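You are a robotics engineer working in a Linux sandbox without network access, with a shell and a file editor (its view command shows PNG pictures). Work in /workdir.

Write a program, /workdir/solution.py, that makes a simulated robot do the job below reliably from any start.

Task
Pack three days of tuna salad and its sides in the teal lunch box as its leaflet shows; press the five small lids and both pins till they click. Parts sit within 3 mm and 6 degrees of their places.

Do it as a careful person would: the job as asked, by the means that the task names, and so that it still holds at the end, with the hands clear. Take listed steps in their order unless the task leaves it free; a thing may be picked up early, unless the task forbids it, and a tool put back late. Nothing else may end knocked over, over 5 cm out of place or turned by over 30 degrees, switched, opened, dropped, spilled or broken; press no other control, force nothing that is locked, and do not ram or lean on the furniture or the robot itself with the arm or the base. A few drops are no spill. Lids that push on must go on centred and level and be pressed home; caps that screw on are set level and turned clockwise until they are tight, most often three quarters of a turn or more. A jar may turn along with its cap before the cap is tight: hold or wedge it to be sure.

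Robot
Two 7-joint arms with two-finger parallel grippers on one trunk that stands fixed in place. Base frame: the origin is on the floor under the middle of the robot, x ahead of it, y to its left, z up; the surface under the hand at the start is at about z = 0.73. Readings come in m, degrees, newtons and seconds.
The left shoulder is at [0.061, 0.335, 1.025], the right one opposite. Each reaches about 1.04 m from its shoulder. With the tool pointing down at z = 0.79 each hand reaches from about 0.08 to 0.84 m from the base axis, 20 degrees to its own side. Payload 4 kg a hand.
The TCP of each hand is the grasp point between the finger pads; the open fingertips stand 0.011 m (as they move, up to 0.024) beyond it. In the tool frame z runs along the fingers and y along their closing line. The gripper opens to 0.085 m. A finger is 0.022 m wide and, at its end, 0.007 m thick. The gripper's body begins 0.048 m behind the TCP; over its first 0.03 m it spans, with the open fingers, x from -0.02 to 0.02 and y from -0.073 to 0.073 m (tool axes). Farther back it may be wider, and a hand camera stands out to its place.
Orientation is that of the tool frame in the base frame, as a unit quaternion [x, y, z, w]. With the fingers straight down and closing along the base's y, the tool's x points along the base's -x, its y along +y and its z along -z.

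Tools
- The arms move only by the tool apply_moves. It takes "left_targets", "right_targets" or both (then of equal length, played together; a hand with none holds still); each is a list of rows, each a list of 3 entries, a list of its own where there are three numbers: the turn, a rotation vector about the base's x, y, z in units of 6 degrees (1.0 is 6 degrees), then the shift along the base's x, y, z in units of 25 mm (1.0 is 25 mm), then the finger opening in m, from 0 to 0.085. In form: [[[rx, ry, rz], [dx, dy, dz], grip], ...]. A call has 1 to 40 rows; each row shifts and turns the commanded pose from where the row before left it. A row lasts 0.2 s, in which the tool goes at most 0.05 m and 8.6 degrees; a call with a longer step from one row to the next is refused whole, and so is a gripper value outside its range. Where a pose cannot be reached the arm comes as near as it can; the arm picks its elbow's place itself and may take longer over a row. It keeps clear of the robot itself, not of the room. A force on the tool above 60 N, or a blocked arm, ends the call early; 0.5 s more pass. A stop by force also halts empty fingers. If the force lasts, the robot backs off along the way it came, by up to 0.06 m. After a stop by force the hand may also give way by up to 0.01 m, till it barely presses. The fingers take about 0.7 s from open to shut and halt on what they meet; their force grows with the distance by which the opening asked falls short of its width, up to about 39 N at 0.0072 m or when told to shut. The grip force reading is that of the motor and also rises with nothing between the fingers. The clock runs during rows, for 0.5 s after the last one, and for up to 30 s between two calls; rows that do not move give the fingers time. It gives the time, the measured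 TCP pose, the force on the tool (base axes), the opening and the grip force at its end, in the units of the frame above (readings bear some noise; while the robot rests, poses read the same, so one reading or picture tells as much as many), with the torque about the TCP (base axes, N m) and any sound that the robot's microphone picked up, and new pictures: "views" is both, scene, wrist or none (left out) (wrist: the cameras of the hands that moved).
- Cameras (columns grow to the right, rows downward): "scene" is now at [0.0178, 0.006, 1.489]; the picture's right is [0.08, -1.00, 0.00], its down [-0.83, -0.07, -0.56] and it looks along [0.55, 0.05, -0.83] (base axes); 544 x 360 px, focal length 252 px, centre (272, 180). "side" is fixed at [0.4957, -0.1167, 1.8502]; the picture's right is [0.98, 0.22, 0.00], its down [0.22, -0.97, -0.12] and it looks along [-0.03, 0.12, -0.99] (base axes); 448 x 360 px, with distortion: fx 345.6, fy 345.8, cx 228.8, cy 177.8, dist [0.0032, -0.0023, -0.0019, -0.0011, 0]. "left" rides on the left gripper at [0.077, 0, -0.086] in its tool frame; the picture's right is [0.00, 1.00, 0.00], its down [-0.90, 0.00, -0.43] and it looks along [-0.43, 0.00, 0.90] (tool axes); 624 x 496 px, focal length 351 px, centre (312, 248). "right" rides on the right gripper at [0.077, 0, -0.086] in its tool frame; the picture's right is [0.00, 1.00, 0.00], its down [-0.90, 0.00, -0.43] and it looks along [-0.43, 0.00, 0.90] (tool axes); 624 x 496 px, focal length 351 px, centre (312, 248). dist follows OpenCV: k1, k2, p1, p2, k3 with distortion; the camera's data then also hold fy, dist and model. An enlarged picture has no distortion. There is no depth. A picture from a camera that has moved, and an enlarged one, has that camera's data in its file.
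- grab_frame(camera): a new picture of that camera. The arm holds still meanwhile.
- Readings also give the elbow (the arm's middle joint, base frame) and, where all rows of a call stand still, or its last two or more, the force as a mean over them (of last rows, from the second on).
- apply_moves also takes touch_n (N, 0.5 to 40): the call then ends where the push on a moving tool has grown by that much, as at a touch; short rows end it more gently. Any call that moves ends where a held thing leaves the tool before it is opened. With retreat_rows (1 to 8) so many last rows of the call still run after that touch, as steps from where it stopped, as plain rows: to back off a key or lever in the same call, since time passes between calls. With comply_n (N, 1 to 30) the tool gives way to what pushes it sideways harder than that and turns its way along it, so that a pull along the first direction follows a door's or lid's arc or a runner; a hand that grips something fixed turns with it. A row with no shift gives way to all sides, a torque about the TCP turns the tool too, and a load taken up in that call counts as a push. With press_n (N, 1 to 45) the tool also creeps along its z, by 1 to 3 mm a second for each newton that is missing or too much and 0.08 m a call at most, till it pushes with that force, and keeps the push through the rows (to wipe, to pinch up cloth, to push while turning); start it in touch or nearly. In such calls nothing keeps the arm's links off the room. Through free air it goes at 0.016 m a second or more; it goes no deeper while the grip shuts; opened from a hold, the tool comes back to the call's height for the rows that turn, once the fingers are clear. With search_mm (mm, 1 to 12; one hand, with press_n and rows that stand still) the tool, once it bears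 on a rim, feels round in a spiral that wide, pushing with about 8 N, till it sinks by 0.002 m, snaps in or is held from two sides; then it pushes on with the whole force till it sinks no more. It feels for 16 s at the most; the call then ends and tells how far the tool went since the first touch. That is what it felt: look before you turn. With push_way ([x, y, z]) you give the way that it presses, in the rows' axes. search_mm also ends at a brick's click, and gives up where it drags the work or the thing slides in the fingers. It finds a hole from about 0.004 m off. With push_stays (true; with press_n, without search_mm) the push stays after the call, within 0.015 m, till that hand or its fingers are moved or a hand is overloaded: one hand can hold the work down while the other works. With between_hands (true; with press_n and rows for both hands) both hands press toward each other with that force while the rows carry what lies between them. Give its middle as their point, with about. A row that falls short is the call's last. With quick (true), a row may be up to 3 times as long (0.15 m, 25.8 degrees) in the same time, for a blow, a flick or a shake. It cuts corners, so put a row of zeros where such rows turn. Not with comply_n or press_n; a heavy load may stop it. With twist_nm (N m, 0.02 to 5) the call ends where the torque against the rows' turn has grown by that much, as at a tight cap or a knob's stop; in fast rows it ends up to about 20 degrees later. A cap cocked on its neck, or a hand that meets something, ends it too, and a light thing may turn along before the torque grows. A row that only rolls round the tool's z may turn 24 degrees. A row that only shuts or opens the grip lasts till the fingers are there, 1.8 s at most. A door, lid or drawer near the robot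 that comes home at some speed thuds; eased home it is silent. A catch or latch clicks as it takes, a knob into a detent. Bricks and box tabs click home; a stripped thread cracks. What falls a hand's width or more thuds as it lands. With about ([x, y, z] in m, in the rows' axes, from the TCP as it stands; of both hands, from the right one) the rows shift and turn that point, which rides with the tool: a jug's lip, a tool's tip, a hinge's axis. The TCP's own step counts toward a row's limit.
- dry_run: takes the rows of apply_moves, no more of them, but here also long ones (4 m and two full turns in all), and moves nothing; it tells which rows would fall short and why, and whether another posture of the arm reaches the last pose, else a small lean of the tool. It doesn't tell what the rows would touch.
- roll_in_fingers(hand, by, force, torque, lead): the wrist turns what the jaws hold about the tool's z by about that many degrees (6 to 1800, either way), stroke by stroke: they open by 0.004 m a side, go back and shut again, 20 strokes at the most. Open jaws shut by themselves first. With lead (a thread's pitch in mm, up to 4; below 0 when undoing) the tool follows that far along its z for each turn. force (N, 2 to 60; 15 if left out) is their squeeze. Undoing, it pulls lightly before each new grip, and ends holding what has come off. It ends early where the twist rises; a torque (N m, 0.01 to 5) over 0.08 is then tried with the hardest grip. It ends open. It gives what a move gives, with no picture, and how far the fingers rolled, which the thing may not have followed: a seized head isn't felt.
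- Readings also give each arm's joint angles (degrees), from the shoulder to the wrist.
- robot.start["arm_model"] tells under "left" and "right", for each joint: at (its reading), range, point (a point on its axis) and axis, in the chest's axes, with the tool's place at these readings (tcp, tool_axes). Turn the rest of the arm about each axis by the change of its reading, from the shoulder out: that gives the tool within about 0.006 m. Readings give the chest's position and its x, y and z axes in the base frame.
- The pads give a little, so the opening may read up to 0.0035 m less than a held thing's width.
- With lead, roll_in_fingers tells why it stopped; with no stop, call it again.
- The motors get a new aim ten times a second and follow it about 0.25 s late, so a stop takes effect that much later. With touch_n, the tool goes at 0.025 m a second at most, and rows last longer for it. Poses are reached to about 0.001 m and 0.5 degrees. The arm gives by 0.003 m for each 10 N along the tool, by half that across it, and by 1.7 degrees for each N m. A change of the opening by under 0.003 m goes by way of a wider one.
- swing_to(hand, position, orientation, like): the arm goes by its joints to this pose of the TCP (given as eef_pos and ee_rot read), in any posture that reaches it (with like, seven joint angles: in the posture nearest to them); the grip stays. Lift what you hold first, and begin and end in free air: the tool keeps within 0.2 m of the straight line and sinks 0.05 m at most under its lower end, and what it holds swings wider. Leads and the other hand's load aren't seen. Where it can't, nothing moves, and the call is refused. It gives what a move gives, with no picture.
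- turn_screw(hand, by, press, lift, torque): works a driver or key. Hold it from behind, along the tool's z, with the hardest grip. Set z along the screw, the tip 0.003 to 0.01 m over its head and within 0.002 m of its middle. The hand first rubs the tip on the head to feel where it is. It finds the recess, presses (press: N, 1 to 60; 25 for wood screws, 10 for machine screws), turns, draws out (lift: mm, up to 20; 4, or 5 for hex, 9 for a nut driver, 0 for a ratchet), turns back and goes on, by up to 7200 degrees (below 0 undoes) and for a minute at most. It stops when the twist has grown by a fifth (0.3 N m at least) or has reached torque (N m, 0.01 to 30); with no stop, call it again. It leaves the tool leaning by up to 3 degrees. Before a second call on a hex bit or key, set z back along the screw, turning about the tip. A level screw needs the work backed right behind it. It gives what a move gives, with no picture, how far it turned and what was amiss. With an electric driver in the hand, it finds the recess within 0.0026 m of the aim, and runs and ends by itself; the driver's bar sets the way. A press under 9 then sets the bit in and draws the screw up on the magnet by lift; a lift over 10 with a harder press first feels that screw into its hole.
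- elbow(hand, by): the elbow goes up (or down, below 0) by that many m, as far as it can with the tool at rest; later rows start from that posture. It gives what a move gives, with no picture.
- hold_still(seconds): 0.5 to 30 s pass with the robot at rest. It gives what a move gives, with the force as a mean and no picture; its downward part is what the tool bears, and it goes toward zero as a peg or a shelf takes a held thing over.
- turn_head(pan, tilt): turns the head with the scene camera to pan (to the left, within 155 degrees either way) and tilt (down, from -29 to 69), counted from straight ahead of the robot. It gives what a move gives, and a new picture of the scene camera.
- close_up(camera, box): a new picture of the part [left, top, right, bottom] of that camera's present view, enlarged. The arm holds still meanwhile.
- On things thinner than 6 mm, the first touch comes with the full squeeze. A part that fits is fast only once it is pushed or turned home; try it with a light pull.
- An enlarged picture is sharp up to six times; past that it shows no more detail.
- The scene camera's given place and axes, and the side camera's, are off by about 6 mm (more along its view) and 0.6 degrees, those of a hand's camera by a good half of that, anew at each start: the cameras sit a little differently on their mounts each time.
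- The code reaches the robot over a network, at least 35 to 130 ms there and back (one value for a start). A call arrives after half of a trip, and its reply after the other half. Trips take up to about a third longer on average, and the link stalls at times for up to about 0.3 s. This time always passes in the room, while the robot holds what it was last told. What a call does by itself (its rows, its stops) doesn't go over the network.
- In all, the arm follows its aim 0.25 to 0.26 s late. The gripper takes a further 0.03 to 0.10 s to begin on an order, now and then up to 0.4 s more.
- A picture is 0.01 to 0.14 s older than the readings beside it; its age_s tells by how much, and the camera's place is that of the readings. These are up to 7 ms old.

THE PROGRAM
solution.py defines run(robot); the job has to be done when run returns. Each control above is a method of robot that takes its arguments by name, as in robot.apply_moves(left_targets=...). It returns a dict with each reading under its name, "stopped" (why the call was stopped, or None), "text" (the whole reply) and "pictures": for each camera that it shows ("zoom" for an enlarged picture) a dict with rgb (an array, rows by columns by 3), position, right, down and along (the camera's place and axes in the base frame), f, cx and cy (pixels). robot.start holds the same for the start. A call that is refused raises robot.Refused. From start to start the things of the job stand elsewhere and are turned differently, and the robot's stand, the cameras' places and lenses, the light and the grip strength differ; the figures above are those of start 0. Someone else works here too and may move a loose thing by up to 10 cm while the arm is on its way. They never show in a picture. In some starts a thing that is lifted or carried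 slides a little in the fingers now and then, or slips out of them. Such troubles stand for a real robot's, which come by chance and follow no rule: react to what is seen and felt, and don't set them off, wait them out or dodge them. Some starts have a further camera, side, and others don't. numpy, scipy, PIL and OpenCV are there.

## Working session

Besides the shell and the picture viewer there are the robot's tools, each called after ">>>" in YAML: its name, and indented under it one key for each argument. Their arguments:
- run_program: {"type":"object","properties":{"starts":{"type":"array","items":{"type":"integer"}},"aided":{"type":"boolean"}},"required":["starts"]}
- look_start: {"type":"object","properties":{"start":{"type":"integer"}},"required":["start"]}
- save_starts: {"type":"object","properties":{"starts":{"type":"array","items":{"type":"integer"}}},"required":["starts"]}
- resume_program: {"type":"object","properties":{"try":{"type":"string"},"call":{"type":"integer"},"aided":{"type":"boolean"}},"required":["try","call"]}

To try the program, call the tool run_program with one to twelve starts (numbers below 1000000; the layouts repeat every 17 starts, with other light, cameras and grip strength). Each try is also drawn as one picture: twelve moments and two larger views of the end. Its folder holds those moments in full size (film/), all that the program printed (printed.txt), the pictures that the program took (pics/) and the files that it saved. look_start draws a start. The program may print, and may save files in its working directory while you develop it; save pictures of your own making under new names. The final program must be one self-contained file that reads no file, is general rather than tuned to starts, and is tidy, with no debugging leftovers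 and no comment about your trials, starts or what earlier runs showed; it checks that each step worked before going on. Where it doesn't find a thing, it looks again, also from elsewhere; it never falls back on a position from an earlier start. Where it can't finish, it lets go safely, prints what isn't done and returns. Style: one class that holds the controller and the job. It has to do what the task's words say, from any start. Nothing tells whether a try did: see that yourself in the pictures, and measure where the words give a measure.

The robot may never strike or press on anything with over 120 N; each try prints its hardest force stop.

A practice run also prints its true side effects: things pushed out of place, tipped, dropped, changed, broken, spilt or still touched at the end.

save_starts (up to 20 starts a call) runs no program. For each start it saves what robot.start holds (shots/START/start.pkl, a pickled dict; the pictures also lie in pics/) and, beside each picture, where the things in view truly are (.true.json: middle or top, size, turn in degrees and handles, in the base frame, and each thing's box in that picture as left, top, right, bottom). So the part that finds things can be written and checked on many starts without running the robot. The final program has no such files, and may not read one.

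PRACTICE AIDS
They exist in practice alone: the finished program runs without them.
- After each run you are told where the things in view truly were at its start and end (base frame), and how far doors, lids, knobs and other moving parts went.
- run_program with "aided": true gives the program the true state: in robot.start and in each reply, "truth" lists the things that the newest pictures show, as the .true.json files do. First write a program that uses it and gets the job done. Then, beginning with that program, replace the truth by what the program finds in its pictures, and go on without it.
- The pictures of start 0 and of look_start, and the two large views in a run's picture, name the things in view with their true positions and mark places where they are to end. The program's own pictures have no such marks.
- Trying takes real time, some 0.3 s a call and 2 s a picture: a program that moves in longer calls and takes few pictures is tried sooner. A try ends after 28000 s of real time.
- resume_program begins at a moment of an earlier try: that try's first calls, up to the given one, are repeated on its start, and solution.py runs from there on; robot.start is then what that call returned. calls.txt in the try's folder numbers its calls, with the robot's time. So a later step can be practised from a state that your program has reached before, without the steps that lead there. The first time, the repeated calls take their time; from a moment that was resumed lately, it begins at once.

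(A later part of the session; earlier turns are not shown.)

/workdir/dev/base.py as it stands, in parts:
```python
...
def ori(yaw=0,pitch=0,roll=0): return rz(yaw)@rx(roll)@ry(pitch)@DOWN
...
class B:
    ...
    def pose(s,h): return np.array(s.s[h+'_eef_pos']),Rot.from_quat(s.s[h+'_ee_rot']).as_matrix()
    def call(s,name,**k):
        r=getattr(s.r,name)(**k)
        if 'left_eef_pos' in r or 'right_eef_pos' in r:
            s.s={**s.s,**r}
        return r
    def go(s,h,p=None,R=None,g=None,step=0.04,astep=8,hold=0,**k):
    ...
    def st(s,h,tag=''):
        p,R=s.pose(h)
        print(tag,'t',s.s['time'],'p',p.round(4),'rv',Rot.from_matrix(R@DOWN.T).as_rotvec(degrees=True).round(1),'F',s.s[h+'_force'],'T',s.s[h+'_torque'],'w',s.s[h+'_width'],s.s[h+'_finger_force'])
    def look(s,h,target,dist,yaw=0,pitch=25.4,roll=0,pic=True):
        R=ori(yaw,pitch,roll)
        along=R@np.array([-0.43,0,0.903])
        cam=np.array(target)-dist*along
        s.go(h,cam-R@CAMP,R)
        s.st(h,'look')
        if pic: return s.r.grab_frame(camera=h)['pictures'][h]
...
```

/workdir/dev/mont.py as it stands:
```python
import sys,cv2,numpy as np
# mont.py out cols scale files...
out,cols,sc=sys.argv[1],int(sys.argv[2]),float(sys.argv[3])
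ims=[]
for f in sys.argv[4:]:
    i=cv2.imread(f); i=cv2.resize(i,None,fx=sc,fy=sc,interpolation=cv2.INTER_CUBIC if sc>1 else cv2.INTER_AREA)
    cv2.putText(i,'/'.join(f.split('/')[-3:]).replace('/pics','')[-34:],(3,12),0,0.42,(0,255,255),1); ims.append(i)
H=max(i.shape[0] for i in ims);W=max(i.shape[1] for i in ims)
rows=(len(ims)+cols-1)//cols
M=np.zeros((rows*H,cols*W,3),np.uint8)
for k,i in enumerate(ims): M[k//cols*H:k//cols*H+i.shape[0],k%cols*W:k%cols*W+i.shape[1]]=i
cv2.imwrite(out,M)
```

View /tmp/z.png

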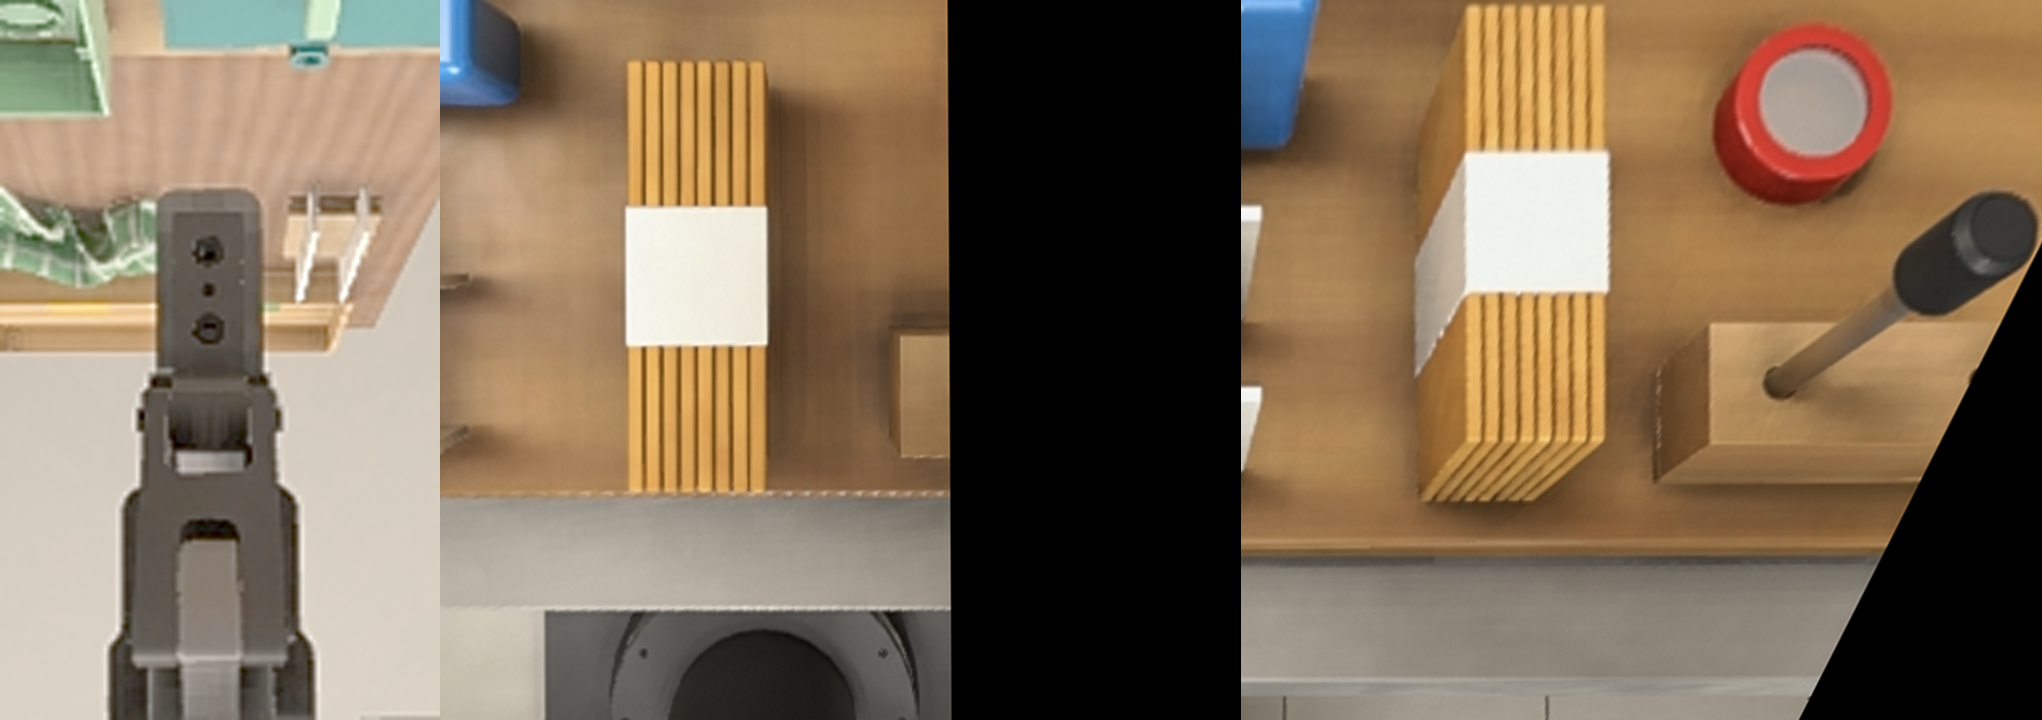

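```bash
cd /workdir; cat >> dev/base.py <<'E'
def tip(w): return 0.0105+np.sqrt(0.05715**2-(0.0376-(0.085-w)/2)**2)-0.043
def extra(r): return {k:v for k,v in r.items() if not (k.startswith(('left_','right_','chest','head')) or 'joints allow' in k or k in('text','pictures','time','truth') or v is None)}
class X(B):
    def fine(s,h,p,R=None,n=2,**k):
        s.go(h,p,R,**k)
        for i in range(n):
            if np.linalg.norm(s.pose(h)[0]-p)>0.0006: s.go(h,p,R)
    def grip(s,h,g,hold=0):
        s.g[h]=g; r=s.call('apply_moves',**{h+'_targets':[[[0,0,0],[0,0,0],g]]*(1+hold)}); return r
    def rel(s,h,d,n=1,**k):
        r=s.call('apply_moves',**{h+'_targets':[[[0,0,0],[x/0.025/n for x in d],s.g[h]]]*n},**k); return r
    def pic(s,h): return s.r.grab_frame(camera=h)
    def pick(s,h,xy,ztip,w,yaw,opn,g=0.0,zup=0.90):
        R=ori(yaw); z=ztip+tip(w)
        p=s.pose(h)[0]
        if p[2]<zup-0.005: s.go(h,[p[0],p[1],zup])
        s.go(h,[*xy,max(zup,z+0.06)],R,g=opn); s.go(h,[*xy,z+0.045],R,hold=1); s.pic(h)
        s.fine(h,[*xy,z],R,step=0.015); s.st(h,'at'); s.grip(h,g); s.st(h,'shut')
        s.go(h,[*xy,zup],R,step=0.02,hold=1); s.st(h,'lifted'); s.pic(h)
    def over(s,h,xy,ztip,w,yaw,zup=0.90,clear=0.012):
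        R=ori(yaw); z=ztip+tip(w)
        s.go(h,[*xy,zup],R,hold=1); s.pic(h); s.fine(h,[*xy,z+clear],R,step=0.02); s.st(h,'over'); s.pic(h)
        r=s.rel(h,[0,0,-clear-0.006],6,touch_n=4); s.st(h,'touch dz=%.1f'%((s.pose(h)[0][2]-z)*1000)); print('   ',extra(r))
    def leave(s,h,g,zup=0.90):
        s.grip(h,g); s.st(h,'open'); p=s.pose(h)[0]; s.go(h,[p[0],p[1],zup],step=0.02,hold=1); s.pic(h)
    def truth(s,name):
        r=s.r.grab_frame(camera='side'); print('   TRUE',[(t['name'],t['centre'],t['yaw'],t['tilt']) for t in r['truth'] if any(n in t['name'] for n in name)])
E
cat > dev/e1.py <<'E'
def run(robot):
    b=X(robot); L='left';R='right'; BX=np.array([0.602,0.095])
    print('ICE'); b.pick(L,[0.488,0.12],0.786-0.015,0.024,90,0.045)
    b.over(L,BX+[0.038,0],0.789-0.015,0.024,90); b.leave(L,0.03); b.truth(['ice','teal'])
    b.go(L,[0.45,0.38,1.0])
    print('TUB'); b.pick(R,[0.652,-0.09],0.783-0.008,0.054,90,0.075)
    b.over(R,BX+[-0.024,0],0.786-0.008,0.054,55); b.leave(R,0.060); b.truth(['tuna','teal'])
    print('TUB2'); b.pick(R,[0.609,-0.354],0.771-0.008,0.054,90,0.075)
    b.over(R,BX+[-0.024,-0.0635],0.786-0.008,0.054,55); b.leave(R,0.060); b.truth(['tuna','teal'])
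    print('LID'); b.pick(R,[0.56,-0.178],0.7445,0.059,90,0.078)
    b.over(R,BX+[-0.024,0],0.786,0.059,55)
    for f in (10,20,30):
        r=b.rel(R,[0,0,0],5,press_n=f); b.st(R,'press %d'%f); print('   ',extra(r))
    b.leave(R,0.064); b.truth(['salad','teal'])
E
cat dev/base.py dev/e1.py > solution.py
```

```text
(no output)
```

>>> run_program:
  starts: [0]
  aided: true

```text
start 0: the program ran to its end; ended at 89 s after 83 calls; force stops 0; side effects: none; picture: runs/008_start0/film.png
truly, at the start (base frame, m): teal lunch box middle [0.602, 0.095, 0.771], turned -90.0 degrees; ice pack middle [0.488, 0.12, 0.764], turned -90.0 degrees; tuna salad tub middle [0.652, -0.09, 0.762], turned -90.0 degrees; tuna salad tub middle [0.609, -0.354, 0.75], turned 131.0 degrees; tuna salad tub middle [0.738, -0.285, 0.75], turned -152.0 degrees; green upper tier middle [0.624, 0.37, 0.765], turned -90.0 degrees; tier divider middle [0.39, 0.125, 0.765], turned 0.0 degrees; tier divider middle [0.43, 0.125, 0.765], turned 0.0 degrees; mayonnaise pot middle [0.583, -0.08, 0.759], turned 84.0 degrees; mustard pot middle [0.377, -0.252, 0.759], turned 72.0 degrees; diced celery pot middle [0.66, -0.179, 0.759], turned -86.0 degrees; diced onion pot middle [0.38, -0.361, 0.747], turned 52.0 degrees; cracker stack middle [0.432, -0.005, 0.761], turned -90.0 degrees; lunch box lid middle [0.452, 0.37, 0.758], turned -90.0 degrees; salad tub lid middle [0.735, -0.16, 0.741], turned -5.0 degrees; salad tub lid middle [0.56, -0.178, 0.747], turned -90.0 degrees
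truly, at the end (base frame, m): teal lunch box middle [0.602, 0.095, 0.771], turned -90.0 degrees; ice pack middle [0.64, 0.095, 0.769], turned -91.0 degrees; tuna salad tub middle [0.579, 0.096, 0.767], turned -125.0 degrees; tuna salad tub middle [0.579, 0.032, 0.767], turned 96.0 degrees; tuna salad tub middle [0.738, -0.285, 0.75], turned -152.0 degrees; green upper tier middle [0.624, 0.37, 0.765], turned -90.0 degrees; tier divider middle [0.39, 0.125, 0.765], turned 0.0 degrees; tier divider middle [0.43, 0.125, 0.765], turned 0.0 degrees; mayonnaise pot middle [0.583, -0.08, 0.759], turned 84.0 degrees; mustard pot middle [0.377, -0.252, 0.759], turned 72.0 degrees; diced celery pot middle [0.66, -0.179, 0.759], turned -86.0 degrees; diced onion pot middle [0.38, -0.361, 0.747], turned 52.0 degrees; cracker stack middle [0.432, -0.005, 0.761], turned -90.0 degrees; lunch box lid middle [0.452, 0.37, 0.758], turned -90.0 degrees; salad tub lid middle [0.735, -0.16, 0.741], turned -5.0 degrees; salad tub lid middle [0.579, 0.096, 0.787], turned -126.0 degrees
0.4 55. ] F [-0.7, 0.0, 0.4] T [-0.01, 0.05, 0.01] w 0.0538 39.0
    {'stopped': "stopped in row 6 (right hand): the force on the tool changed by as much as was asked; the commanded pose now lies on the row's line, as far along as the tool got", 'stopped in row 6 (right hand)': "the force on the tool changed by as much as was asked; the commanded pose now lies on the row's line, as far along as the tool got"}
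open t 61.0 p [0.5781 0.0314 0.8004] rv [-0.2 -0.4 55. ] F [0.0, 0.2, 0.3] T [0.01, -0.01, 0.03] w 0.0609 0.1
   TRUE [('teal lunch box', [0.602, 0.095, 0.771], -90.0, 0), ('tuna salad tub', [0.578, 0.095, 0.767], -124.0, 0), ('tuna salad tub', [0.579, 0.031, 0.767], 96.0, 0), ('tuna salad tub', [0.738, -0.285, 0.75], -152.0, 0)]
LID
at t 69.0 p [ 0.5594 -0.1778  0.7628] rv [ 0.  -0.5 90.4] F [0.6, 0.5, -0.7] T [0.01, 0.0, 0.0] w 0.079 0.0
shut t 70.7 p [ 0.5595 -0.1779  0.7628] rv [ 0.  -0.5 90.4] F [-0.6, 0.8, -0.8] T [0.0, -0.01, -0.03] w 0.0591 38.9
lifted t 72.8 p [ 0.5614 -0.1771  0.8996] rv [ 0.1  0.4 89.9] F [1.6, -0.7, -0.4] T [0.01, 0.01, 0.01] w 0.0591 38.7
over t 78.2 p [0.5771 0.0955 0.8176] rv [-0.2 -0.1 55.2] F [-0.4, 0.1, -0.3] T [0.0, 0.03, 0.02] w 0.0591 38.8
touch dz=-2.7 t 80.4 p [0.5778 0.0951 0.8024] rv [-0.2 -0.1 55.2] F [-0.8, -0.7, 0.6] T [0.02, 0.02, -0.02] w 0.0591 38.4
    {'stopped': "stopped in row 6 (right hand): the force on the tool changed by as much as was asked; the commanded pose now lies on the row's line, as far along as the tool got", 'heard': 'snap', 'stopped in row 6 (right hand)': "the force on the tool changed by as much as was asked; the commanded pose now lies on the row's line, as far along as the tool got"}
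press 10 t 82.0 p [0.5783 0.095  0.8021] rv [ 0.4 -0.1 54.8] F [-3.9, -1.2, 9.5] T [0.05, 0.25, 0.04] w 0.0591 39.0
    {}
press 20 t 83.5 p [0.5789 0.0955 0.8018] rv [ 0.2 -0.5 54.8] F [-3.6, -4.6, 19.2] T [0.02, 0.25, 0.03] w 0.0591 39.0
    {}
press 30 t 85.1 p [0.5803 0.0976 0.7948] rv [ 0.1 -1.  54.8] F [-4.1, -4.0, 24.9] T [-0.02, 0.11, 0.01] w 0.0591 39.3
    {}
open t 86.9 p [0.5803 0.0972 0.795 ] rv [ 0.2 -1.1 54.8] F [-0.7, -0.5, 0.3] T [0.02, -0.02, -0.01] w 0.0639 0.1
   TRUE [('teal lunch box', [0.602, 0.095, 0.771], -90.0, 0), ('tuna salad tub', [0.579, 0.096, 0.767], -125.0, 0), ('tuna salad tub', [0.579, 0.032, 0.767], 96.0, 0), ('tuna salad tub', [0.738, -0.285, 0.75], -152.0, 0), ('salad tub lid', [0.735, -0.16, 0.741], -5.0, 13), ('salad tub lid', [0.579, 0.096, 0.787], -126.0, 0)]
```

```bash
cd /workdir; d=$(ls -d runs/* | tail -1); head -n 30 $d/printed.txt; python3 dev/mont.py /tmp/z.png 5 0.62 $(ls $d/pics/*{left,right}.png | grep -v /000_ | sort)
```

```text
ICE
at t 7.0 p [0.4878 0.1196 0.7954] rv [ 0.   0.  90.2] F [0.3, -0.5, 0.3] T [0.0, -0.02, 0.03] w 0.0452 0.1
shut t 8.1 p [0.4878 0.1199 0.7954] rv [ 0.   0.  90.2] F [-0.5, 0.7, 1.0] T [-0.07, -0.02, 0.05] w 0.024 39.2
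lifted t 10.1 p [0.4888 0.1203 0.9009] rv [ 0.   0.  89.7] F [0.2, -0.8, -1.7] T [0.01, 0.01, 0.0] w 0.024 38.6
over t 14.9 p [0.6396 0.0952 0.8099] rv [-0.3 -0.4 89.6] F [-0.6, -1.4, -1.8] T [-0.01, -0.01, 0.0] w 0.024 39.0
touch dz=2.4 t 16.6 p [0.6397 0.0941 0.8006] rv [-0.4 -0.4 89.7] F [0.3, -0.5, -0.5] T [-0.03, -0.02, -0.01] w 0.024 38.8
    {'stopped': "stopped in row 5 (left hand): the force on the tool changed by as much as was asked; the commanded pose now lies on the row's line, as far along as the tool got", 'stopped in row 5 (left hand)': "the force on the tool changed by as much as was asked; the commanded pose now lies on the row's line, as far along as the tool got"}
open t 17.5 p [0.6388 0.0937 0.8005] rv [-0.4 -0.4 89.7] F [1.4, 0.1, 0.0] T [0.0, 0.02, -0.01] w 0.0302 0.0
   TRUE [('teal lunch box', [0.602, 0.095, 0.771], -90.0, 0), ('ice pack', [0.64, 0.094, 0.769], -90.0, 0), ('diced celery pot', [0.66, -0.179, 0.759], -86.0, 0), ('diced onion pot', [0.38, -0.361, 0.747], 52.0, 0)]
TUB
at t 28.9 p [ 0.6521 -0.0893  0.7954] rv [ 0.3 -0.1 89.6] F [-0.4, 0.3, -0.3] T [0.02, -0.04, 0.02] w 0.0751 0.0
shut t 30.6 p [ 0.6521 -0.0895  0.7957] rv [ 0.3 -0.3 89.6] F [0.1, 0.8, 0.2] T [0.03, 0.01, 0.02] w 0.0538 38.1
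lifted t 32.6 p [ 0.6526 -0.0892  0.9   ] rv [-0.1  0.1 90.1] F [0.1, -1.1, -0.3] T [0.01, 0.0, 0.01] w 0.0538 38.3
over t 37.7 p [0.5782 0.0954 0.81  ] rv [-0.5  0.2 54.9] F [1.4, 1.3, -1.7] T [-0.02, -0.01, -0.01] w 0.0538 38.5
touch dz=2.9 t 39.4 p [0.5782 0.0955 0.8011] rv [-0.4  0.2 54.9] F [-0.9, 0.1, 0.2] T [-0.01, 0.02, 0.01] w 0.0538 38.3
    {'stopped': "stopped in row 6 (right hand): the force on the tool changed by as much as was asked; the commanded pose now lies on the row's line, as far along as the tool got", 'stopped in row 6 (right hand)': "the force on the tool changed by as much as was asked; the commanded pose now lies on the row's line, as far along as the tool got"}
open t 40.4 p [0.5782 0.0955 0.801 ] rv [-0.4  0.2 54.9] F [-0.5, -0.1, 0.1] T [-0.03, 0.0, 0.01] w 0.0605 0.0
   TRUE [('teal lunch box', [0.602, 0.095, 0.771], -90.0, 0), ('tuna salad tub', [0.578, 0.095, 0.767], -124.0, 0), ('tuna salad tub', [0.609, -0.354, 0.75], 131.0, 0), ('tuna salad tub', [0.738, -0.285, 0.75], -152.0, 0)]
TUB2
at t 48.4 p [ 0.6094 -0.3539  0.7832] rv [ 0.1  0.  90.1] F [-0.2, 0.1, -0.7] T [0.02, 0.0, -0.01] w 0.0756 0.0
shut t 50.1 p [ 0.6092 -0.3537  0.7833] rv [ 0.3  0.1 90.1] F [-0.5, -0.2, 0.2] T [0.03, -0.02, 0.01] w 0.0538 38.6
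lifted t 52.0 p [ 0.6098 -0.3554  0.9   ] rv [ 0.1 -0.1 90.2] F [-0.1, -0.7, -0.3] T [0.02, 0.0, -0.01] w 0.0538 38.6
over t 58.2 p [0.5781 0.0316 0.8109] rv [ 0.   0.1 55.1] F [-0.3, -0.3, -0.6] T [-0.04, -0.03, 0.01] w 0.0538 38.5
touch dz=2.2 t 60.0 p [0.5781 0.0314 0.8004] rv [-0.2 -0.4 55. ] F [-0.7, 0.0, 0.4] T [-0.01, 0.05, 0.01] w 0.0538 39.0
    {'stopped': "stopped in row 6 (right hand): the force on the tool changed by as much as was asked; the commanded pose now lies on the row's line, as far along as the tool got", 'stopped in row 6 (right hand)': "the force on the tool changed by as much as was asked; the commanded pose now lies on the row's line, as far along as the tool got"}
open t 61.0 p [0.5781 0.0314 0.8004] rv [-0.2 -0.4 55. ] F [0.0, 0.2, 0.3] T [0.01, -0.01, 0.03] w 0.0609 0.1
   TRUE [('teal lunch box', [0.602, 0.095, 0.771], -90.0, 0), ('tuna salad tub', [0.578, 0.095, 0.767], -124.0, 0), ('tuna salad tub', [0.579, 0.031, 0.767], 96.0, 0), ('tuna salad tub', [0.738, -0.285, 0.75], -152.0, 0)]
LID
at t 69.0 p [ 0.5594 -0.1778  0.7628] rv [ 0.  -0.5 90.4] F [0.6, 0.5, -0.7] T [0.01, 0.0, 0.0] w 0.079 0.0
shut t 70.7 p [ 0.5595 -0.1779  0.7628] rv [ 0.  -0.5 90.4] F [-0.6, 0.8, -0.8] T [0.0, -0.01, -0.03] w 0.0591 38.9
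```

View /tmp/z.png

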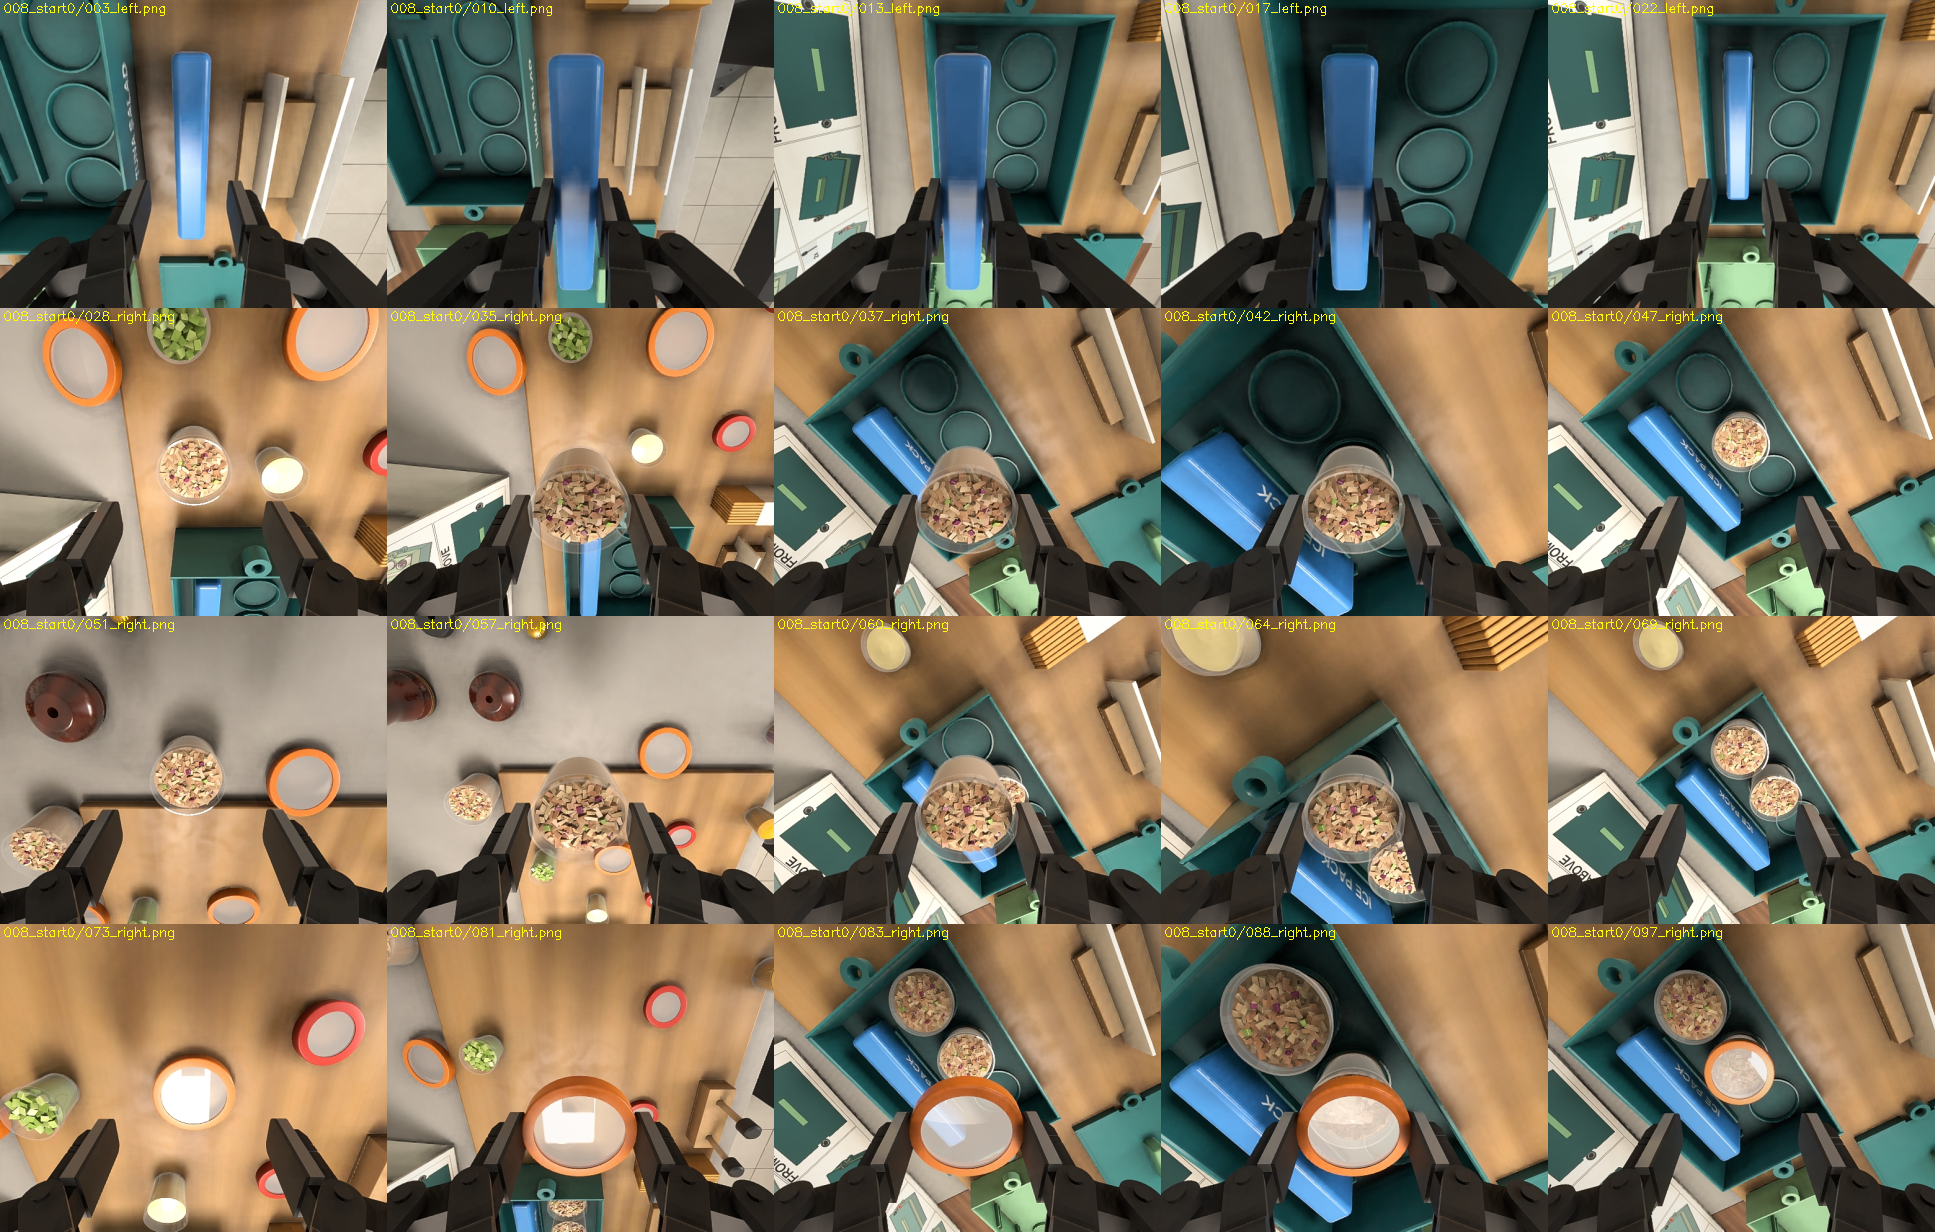

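```bash
cd /workdir
sed -i "s/^def extra(r).*/def extra(r): return {k:str(v)[:60] for k,v in r.items() if not (k.startswith(('left_','right_','chest','head','stopped in')) or 'joints allow' in k or k in('text','pictures','time','truth') or v is None)}/" dev/base.py
cat > dev/e1.py <<'E'
def run(robot):
    b=X(robot); L='left';R='right'; BX=np.array([0.602,0.095])
    b.go(R,[0.5,-0.25,0.95])
    print('TIER'); b.pick(L,[0.555,0.37],0.789-0.025,0.002,90,0.03,zup=0.88)
    b.truth(['green']); b.over(L,BX+[-0.069,0],0.842-0.025,0.002,90,zup=0.88,clear=0.014); b.truth(['green']);b.leave(L,0.03,zup=0.95); b.truth(['green','teal'])
    b.go(L,[0.45,0.38,1.0]); FL=0.801
    print('POT'); b.pick(R,[0.583,-0.08],0.776-0.007,0.036,90,0.06,zup=0.93)
    b.over(R,BX+[-0.031,-0.0663],FL+0.034-0.007,0.036,53,zup=0.93); b.leave(R,0.041,zup=0.93); b.truth(['mayo','teal'])
    print('RED'); b.pick(R,[0.483,-0.0908],0.7445,0.041,90,0.06,zup=0.93)
    b.over(R,BX+[-0.031,-0.0663],FL+0.031,0.041,53,zup=0.93); b.leave(R,0.046,zup=0.93)
    b.go(R,[0.5,-0.25,0.95])
    for x,y in((0.43,0.033),(0.39,-0.033)):
        print('DIV'); b.pick(L,[x,0.125],0.785-0.012,0.003,90,0.02,zup=0.92)
        b.over(L,BX+[0,y],FL+0.039-0.012,0.003,0,zup=0.92,clear=0.045); b.leave(L,0.012,zup=0.93); b.truth(['div','green'])
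    print('CRACK'); b.pick(L,[0.432,-0.005],0.779-0.007,0.032,0,0.05,zup=0.92)
    b.over(L,BX,FL+0.037-0.007,0.032,0,zup=0.92); b.leave(L,0.037,zup=0.93); b.truth(['crack'])
    print('LID'); b.pick(L,[0.452,0.37],0.775-0.015,0.014,90,0.04,zup=0.92)
    b.over(L,BX,0.842+0.022-0.015,0.014,90,zup=0.92,clear=0.02); b.leave(L,0.04,zup=0.98); b.truth(['lunch','green'])
    b.go(L,[0.45,0.38,1.0])
    for yaw,pitch in((0,0),(90,0),(90,25)):
        b.go(R,[0.45,-0.15,0.97]); b.look(R,[0.402,-0.10,0.80],0.22,yaw=yaw,pitch=pitch)
E
cat dev/base.py dev/e1.py > solution.py
```

```text
(no output)
```

>>> resume_program:
  try: "008_start0"
  call: 83
  aided: true

```text
start 0: the program ran to its end; ended at 247 s after 148 calls; force stops 0; side effects: none; picture: runs/009_start0/film.png
truly, at the start (base frame, m): teal lunch box middle [0.602, 0.095, 0.771], turned -90.0 degrees; ice pack middle [0.488, 0.12, 0.764], turned -90.0 degrees; tuna salad tub middle [0.652, -0.09, 0.762], turned -90.0 degrees; tuna salad tub middle [0.609, -0.354, 0.75], turned 131.0 degrees; tuna salad tub middle [0.738, -0.285, 0.75], turned -152.0 degrees; green upper tier middle [0.624, 0.37, 0.765], turned -90.0 degrees; tier divider middle [0.39, 0.125, 0.765], turned 0.0 degrees; tier divider middle [0.43, 0.125, 0.765], turned 0.0 degrees; mayonnaise pot middle [0.583, -0.08, 0.759], turned 84.0 degrees; mustard pot middle [0.377, -0.252, 0.759], turned 72.0 degrees; diced celery pot middle [0.66, -0.179, 0.759], turned -86.0 degrees; diced onion pot middle [0.38, -0.361, 0.747], turned 52.0 degrees; cracker stack middle [0.432, -0.005, 0.761], turned -90.0 degrees; lunch box lid middle [0.452, 0.37, 0.758], turned -90.0 degrees; salad tub lid middle [0.735, -0.16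, 0.741], turned -5.0 degrees; salad tub lid middle [0.56, -0.178, 0.747], turned -90.0 degrees
truly, at the end (base frame, m): teal lunch box middle [0.602, 0.095, 0.771], turned -90.0 degrees; tuna salad tub middle [0.738, -0.285, 0.75], turned -152.0 degrees; green upper tier middle [0.602, 0.095, 0.817], turned -90.0 degrees; mustard pot middle [0.377, -0.252, 0.759], turned 72.0 degrees; diced celery pot middle [0.66, -0.179, 0.759], turned -86.0 degrees; lunch box lid middle [0.602, 0.095, 0.851], turned -90.0 degrees; salad tub lid middle [0.735, -0.16, 0.741], turned -5.0 degrees; sauce pot lid middle [0.474, -0.222, 0.747], turned 28.0 degrees; locking pin middle [0.402, -0.07, 0.782], turned -90.0 degrees; locking pin middle [0.402, -0.12, 0.782], turned -90.0 degrees; pin holder middle [0.402, -0.095, 0.754], turned -90.0 degrees; divider holder middle [0.41, 0.125, 0.749], turned -90.0 degrees; beech prep board middle [0.54, 0.095, 0.736], turned -90.0 degrees
w 0.003 34.4
    {'stopped': 'stopped in row 6 (left hand): the force on the tool changed '}
open t 194.3 p [0.6025 0.0621 0.8518] rv [ 0.3  0.  -0.3] F [-0.7, -0.1, -0.5] T [0.01, -0.02, 0.02] w 0.012 0.0
   TRUE [('green upper tier', [0.602, 0.096, 0.817], -90.0, 0), ('tier divider', [0.603, 0.062, 0.819], -90.0, 0), ('tier divider', [0.602, 0.129, 0.819], -90.0, 0)]
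CRACK
at t 200.9 p [ 0.4318 -0.0049  0.7961] rv [-0.1 -0.3 -0.1] F [0.6, 0.7, -0.5] T [0.03, -0.01, -0.03] w 0.0499 0.2
shut t 202.1 p [ 0.432  -0.0049  0.7964] rv [-0.1  0.2  0. ] F [-0.2, -0.3, 0.4] T [-0.01, -0.01, -0.02] w 0.0318 38.5
lifted t 204.2 p [ 0.432  -0.0041  0.9211] rv [0.3 0.1 0. ] F [-0.8, 0.3, -0.4] T [-0.02, -0.02, -0.04] w 0.0318 38.9
over t 207.3 p [0.6017 0.095  0.8668] rv [-0.5 -0.2 -0.1] F [0.5, -0.9, -0.8] T [0.01, 0.04, -0.01] w 0.0318 38.3
touch dz=0.0 t 209.3 p [0.6028 0.0949 0.8546] rv [-0.3  0.  -0.1] F [0.3, 0.0, -0.2] T [0.03, 0.08, 0.01] w 0.0318 38.8
    {'stopped': 'stopped in row 6 (left hand): the force on the tool changed '}
open t 210.3 p [0.6028 0.0949 0.8545] rv [-0.3  0.  -0.1] F [0.0, 0.6, -0.5] T [0.0, -0.02, -0.01] w 0.0373 0.1
   TRUE [('cracker stack', [0.603, 0.095, 0.819], -90.0, 0)]
LID
at t 219.6 p [0.4518 0.3696 0.7842] rv [-0.1  0.  89.9] F [0.5, 1.4, -0.7] T [-0.03, 0.01, 0.0] w 0.0399 0.0
shut t 220.8 p [0.4518 0.3696 0.7843] rv [-0.1  0.  89.9] F [1.0, -0.9, 0.8] T [0.17, -0.11, -0.01] w 0.0142 38.7
lifted t 222.9 p [0.4522 0.3709 0.9211] rv [ 0.1  0.3 89.9] F [-0.2, -0.1, -0.6] T [0.0, -0.04, 0.03] w 0.0142 38.7
over t 228.0 p [0.6019 0.0945 0.893 ] rv [ 0.  -0.1 90. ] F [0.7, 0.3, -1.1] T [0.0, -0.02, 0.0] w 0.0142 38.3
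touch dz=4.6 t 229.7 p [0.6019 0.0943 0.8782] rv [-0.1  0.  90.1] F [-0.3, 0.5, -0.8] T [-0.02, -0.03, 0.04] w 0.0142 38.5
    {'stopped': 'stopped in row 6 (left hand): the force on the tool changed '}
open t 230.7 p [0.6019 0.0942 0.8784] rv [-0.1  0.  90.1] F [0.4, 0.6, 0.6] T [-0.02, -0.02, -0.01] w 0.0402 0.2
   TRUE [('teal lunch box', [0.602, 0.095, 0.771], -90.0, 0), ('green upper tier', [0.602, 0.095, 0.817], -90.0, 0), ('lunch box lid', [0.602, 0.095, 0.851], -90.0, 0)]
look t 239.8 p [ 0.3846 -0.0982  0.9135] rv [0.1 0.  0.2] F [-1.0, -0.1, 0.5] T [0.02, 0.01, 0.01] w 0.0459 0.1
look t 244.3 p [ 0.4017 -0.1191  0.9117] rv [ 0.4  0.3 89.7] F [0.1, -0.1, -0.2] T [0.01, 0.01, 0.02] w 0.0459 0.0
look t 247.1 p [ 0.4016 -0.0673  0.9091] rv [-19.7  19.9  88.6] F [0.0, 0.4, -0.2] T [-0.03, 0.02, 0.02] w 0.0459 0.1
```

```bash
cd /workdir; d=$(ls -d runs/* | tail -1); grep -v -e '^at' -e '^over' -e '^open' $d/printed.txt | head -n 36 | cut -c1-260; python3 dev/mont.py /tmp/z.png 7 0.45 $(ls $d/pics/*{left,right}.png | grep -v /000_ | sort)
```

```text
TIER
shut t 99.5 p [0.5547 0.3699 0.7884] rv [ 0.  -0.1 90.2] F [-0.6, -0.7, 0.3] T [0.05, 0.04, -0.01] w 0.0027 34.1
lifted t 101.3 p [0.5558 0.3711 0.8803] rv [ 0.4  0.3 89.6] F [-0.5, -0.1, -1.9] T [0.0, 0.13, -0.01] w 0.0027 34.2
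   TRUE [('green upper tier', [0.624, 0.371, 0.857], -90.0, 1)]
touch dz=-1.4 t 107.4 p [0.5332 0.0956 0.8401] rv [-0.1 -0.1 89.8] F [0.6, 0.3, -0.6] T [0.02, 0.04, 0.03] w 0.0027 34.7
    {'stopped': 'stopped in row 6 (left hand): the force on the tool changed '}
   TRUE [('green upper tier', [0.602, 0.096, 0.817], -90.0, 0)]
   TRUE [('teal lunch box', [0.602, 0.095, 0.771], -90.0, 0), ('green upper tier', [0.602, 0.096, 0.817], -90.0, 0)]
POT
shut t 120.8 p [ 0.5829 -0.0797  0.7926] rv [ 0.   0.  90.3] F [-0.3, 0.4, 0.1] T [-0.03, -0.02, 0.02] w 0.0355 38.7
lifted t 122.9 p [ 0.5845 -0.0801  0.9288] rv [-0.1  0.  89.8] F [1.5, 0.0, -1.2] T [0.0, 0.04, 0.0] w 0.0355 38.1
touch dz=4.2 t 129.4 p [0.5711 0.0276 0.8553] rv [-0.4  0.2 52.9] F [-1.0, -0.2, 1.1] T [-0.02, 0.01, 0.01] w 0.0355 38.8
    {'stopped': 'stopped in row 5 (right hand): the force on the tool changed'}
   TRUE [('teal lunch box', [0.602, 0.095, 0.771], -90.0, 0), ('mayonnaise pot', [0.571, 0.029, 0.817], 52.0, 0)]
RED
shut t 139.6 p [ 0.4826 -0.0902  0.7667] rv [ 0.  -0.4 90.2] F [0.1, 0.0, -0.5] T [-0.03, -0.01, -0.02] w 0.0414 38.9
lifted t 142.1 p [ 0.4829 -0.0922  0.9298] rv [ 0.   0.4 90.1] F [0.5, 0.5, 0.2] T [-0.01, -0.02, 0.04] w 0.0414 38.9
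touch dz=-2.4 t 149.0 p [0.5713 0.029  0.8521] rv [ 0.   0.1 52.8] F [-1.2, 1.1, 0.7] T [0.08, 0.04, 0.01] w 0.0414 38.4
    {'stopped': 'stopped in row 6 (right hand): the force on the tool changed', 'heard': 'snap'}
DIV
shut t 161.8 p [0.4306 0.1248 0.7978] rv [ 0.5  0.  90. ] F [0.1, -0.2, 0.2] T [-0.01, -0.01, -0.02] w 0.0028 33.0
lifted t 164.1 p [0.4298 0.1242 0.9212] rv [-0.3  0.3 90. ] F [0.0, -0.3, -0.5] T [0.0, -0.03, 0.02] w 0.0028 33.4
touch dz=-1.2 t 172.7 p [0.6015 0.1289 0.8513] rv [-0.2  0.2  0.2] F [-0.5, 0.2, 0.7] T [0.02, -0.06, 0.01] w 0.0028 33.7
    {'stopped': 'stopped in row 6 (left hand): the force on the tool changed '}
   TRUE [('green upper tier', [0.602, 0.096, 0.817], -90.0, 0), ('tier divider', [0.39, 0.125, 0.765], 0.0, 0), ('tier divider', [0.601, 0.129, 0.819], -90.0, 0)]
DIV
shut t 183.2 p [0.3902 0.1251 0.7977] rv [ 0.4 -0.3 89.9] F [0.4, 0.1, 0.1] T [-0.03, -0.02, -0.02] w 0.003 33.7
lifted t 185.4 p [0.3899 0.1267 0.9194] rv [-0.1  0.  89.8] F [0.2, -0.3, -0.2] T [0.01, -0.01, 0.0] w 0.003 34.1
touch dz=-0.6 t 193.2 p [0.6025 0.0621 0.8519] rv [0.3 0.  0.1] F [-0.6, 0.2, 1.7] T [0.0, -0.06, 0.01] w 0.003 34.4
    {'stopped': 'stopped in row 6 (left hand): the force on the tool changed '}
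   TRUE [('green upper tier', [0.602, 0.096, 0.817], -90.0, 0), ('tier divider', [0.603, 0.062, 0.819], -90.0, 0), ('tier divider', [0.602, 0.129, 0.819], -90.0, 0)]
CRACK
shut t 202.1 p [ 0.432  -0.0049  0.7964] rv [-0.1  0.2  0. ] F [-0.2, -0.3, 0.4] T [-0.01, -0.01, -0.02] w 0.0318 38.5
lifted t 204.2 p [ 0.432  -0.0041  0.9211] rv [0.3 0.1 0. ] F [-0.8, 0.3, -0.4] T [-0.02, -0.02, -0.04] w 0.0318 38.9
touch dz=0.0 t 209.3 p [0.6028 0.0949 0.8546] rv [-0.3  0.  -0.1] F [0.3, 0.0, -0.2] T [0.03, 0.08, 0.01] w 0.0318 38.8
    {'stopped': 'stopped in row 6 (left hand): the force on the tool changed '}
```

View /tmp/z.png

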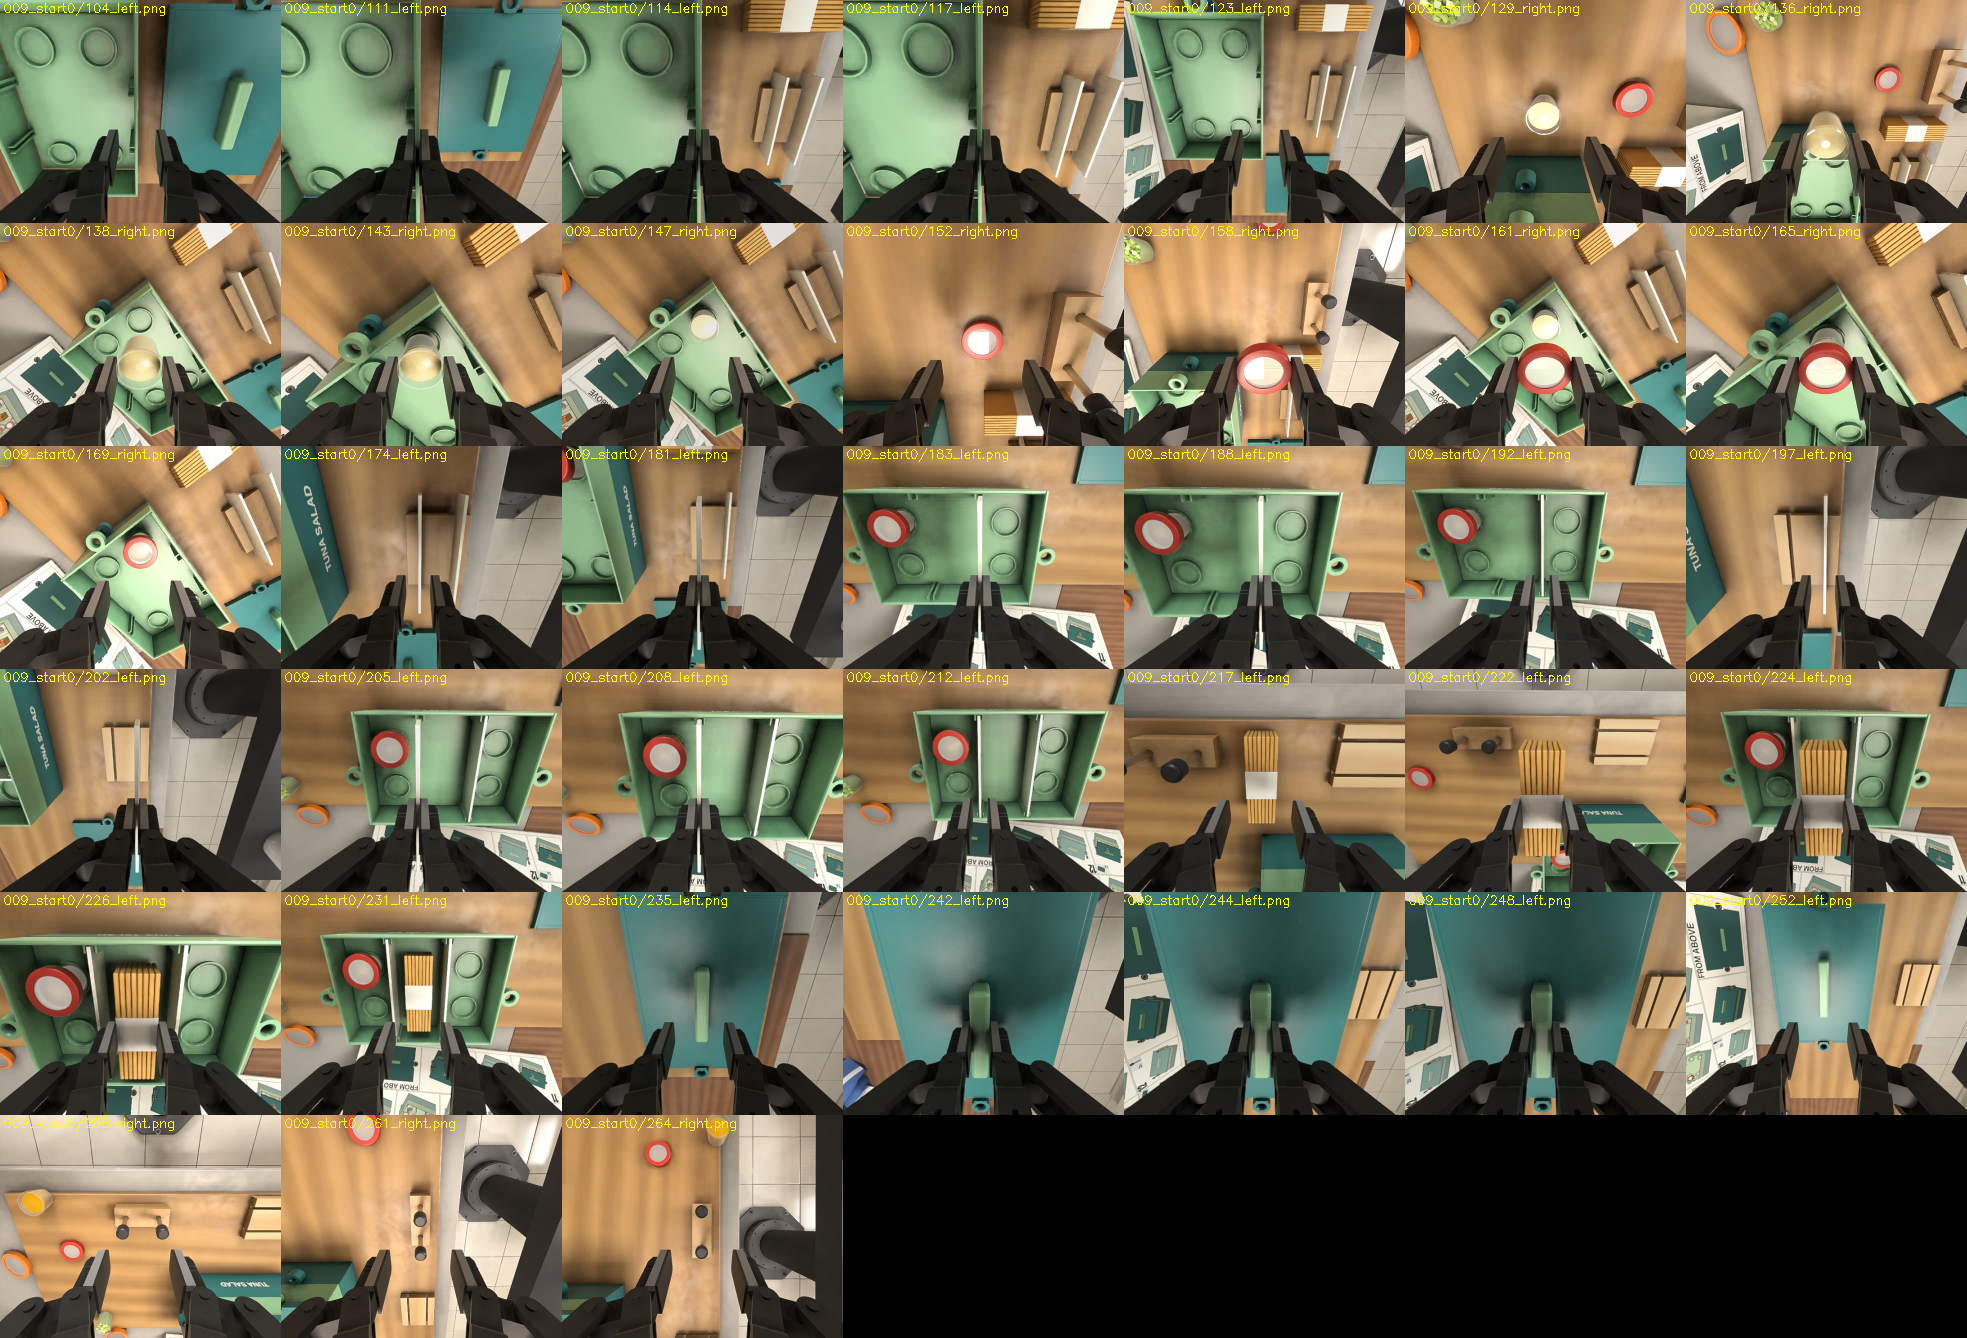

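```bash
cd /workdir
cat > dev/e1.py <<'E'
def run(robot):
    b=X(robot); L='left';R='right'; BX=np.array([0.602,0.095])
    T={t['name']:t for t in robot.grab_frame(camera='side')['truth']}
    for n in T: print(n,T[n]['size'],T[n]['foot_top_z'])
    top=T['locking pin']['foot_top_z'][1]; ln=top-T['locking pin']['foot_top_z'][0]
    b.go(R,[0.402,-0.12,0.95],ori(90))
    for h,y,ey,off in((R,-0.12,-0.109,0),(L,-0.07,0.109,0.002)):
        print('PIN'); b.pick(h,[0.402,y],top-0.014,0.016,0,0.04,zup=0.96)
        z=0.8485+ln-0.014+tip(0.016)
        b.go(h,[0.602+off,0.095+ey,z+0.03],ori(0),hold=1); b.pic(h); b.fine(h,[0.602+off,0.095+ey,z+0.004],ori(0)); b.pic(h)
        for k in range(3):
            r=b.rel(h,[0,0,-0.07],20,touch_n=3+5*k); b.st(h,'in %.1f'%((z-b.pose(h)[0][2])*1000)); print(extra(r))
            if 'heard' in r: break
        r=b.rel(h,[0,0,0],5,press_n=15); b.st(h,'press %.1f'%((z-b.pose(h)[0][2])*1000)); print(extra(r))
        r=b.rel(h,[0,0,0.004],4,touch_n=3); b.st(h,'pull %.1f'%((z-b.pose(h)[0][2])*1000)); print(extra(r))
        b.leave(h,0.03,zup=0.97); b.truth(['pin','lunch'])
        b.go(h,[0.45,0.38 if h==L else -0.3,1.0])
E
cat dev/base.py dev/e1.py > solution.py; tail -1 runs/009_start0/calls.txt
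```

```text
231 247.1 s grab_frame
```

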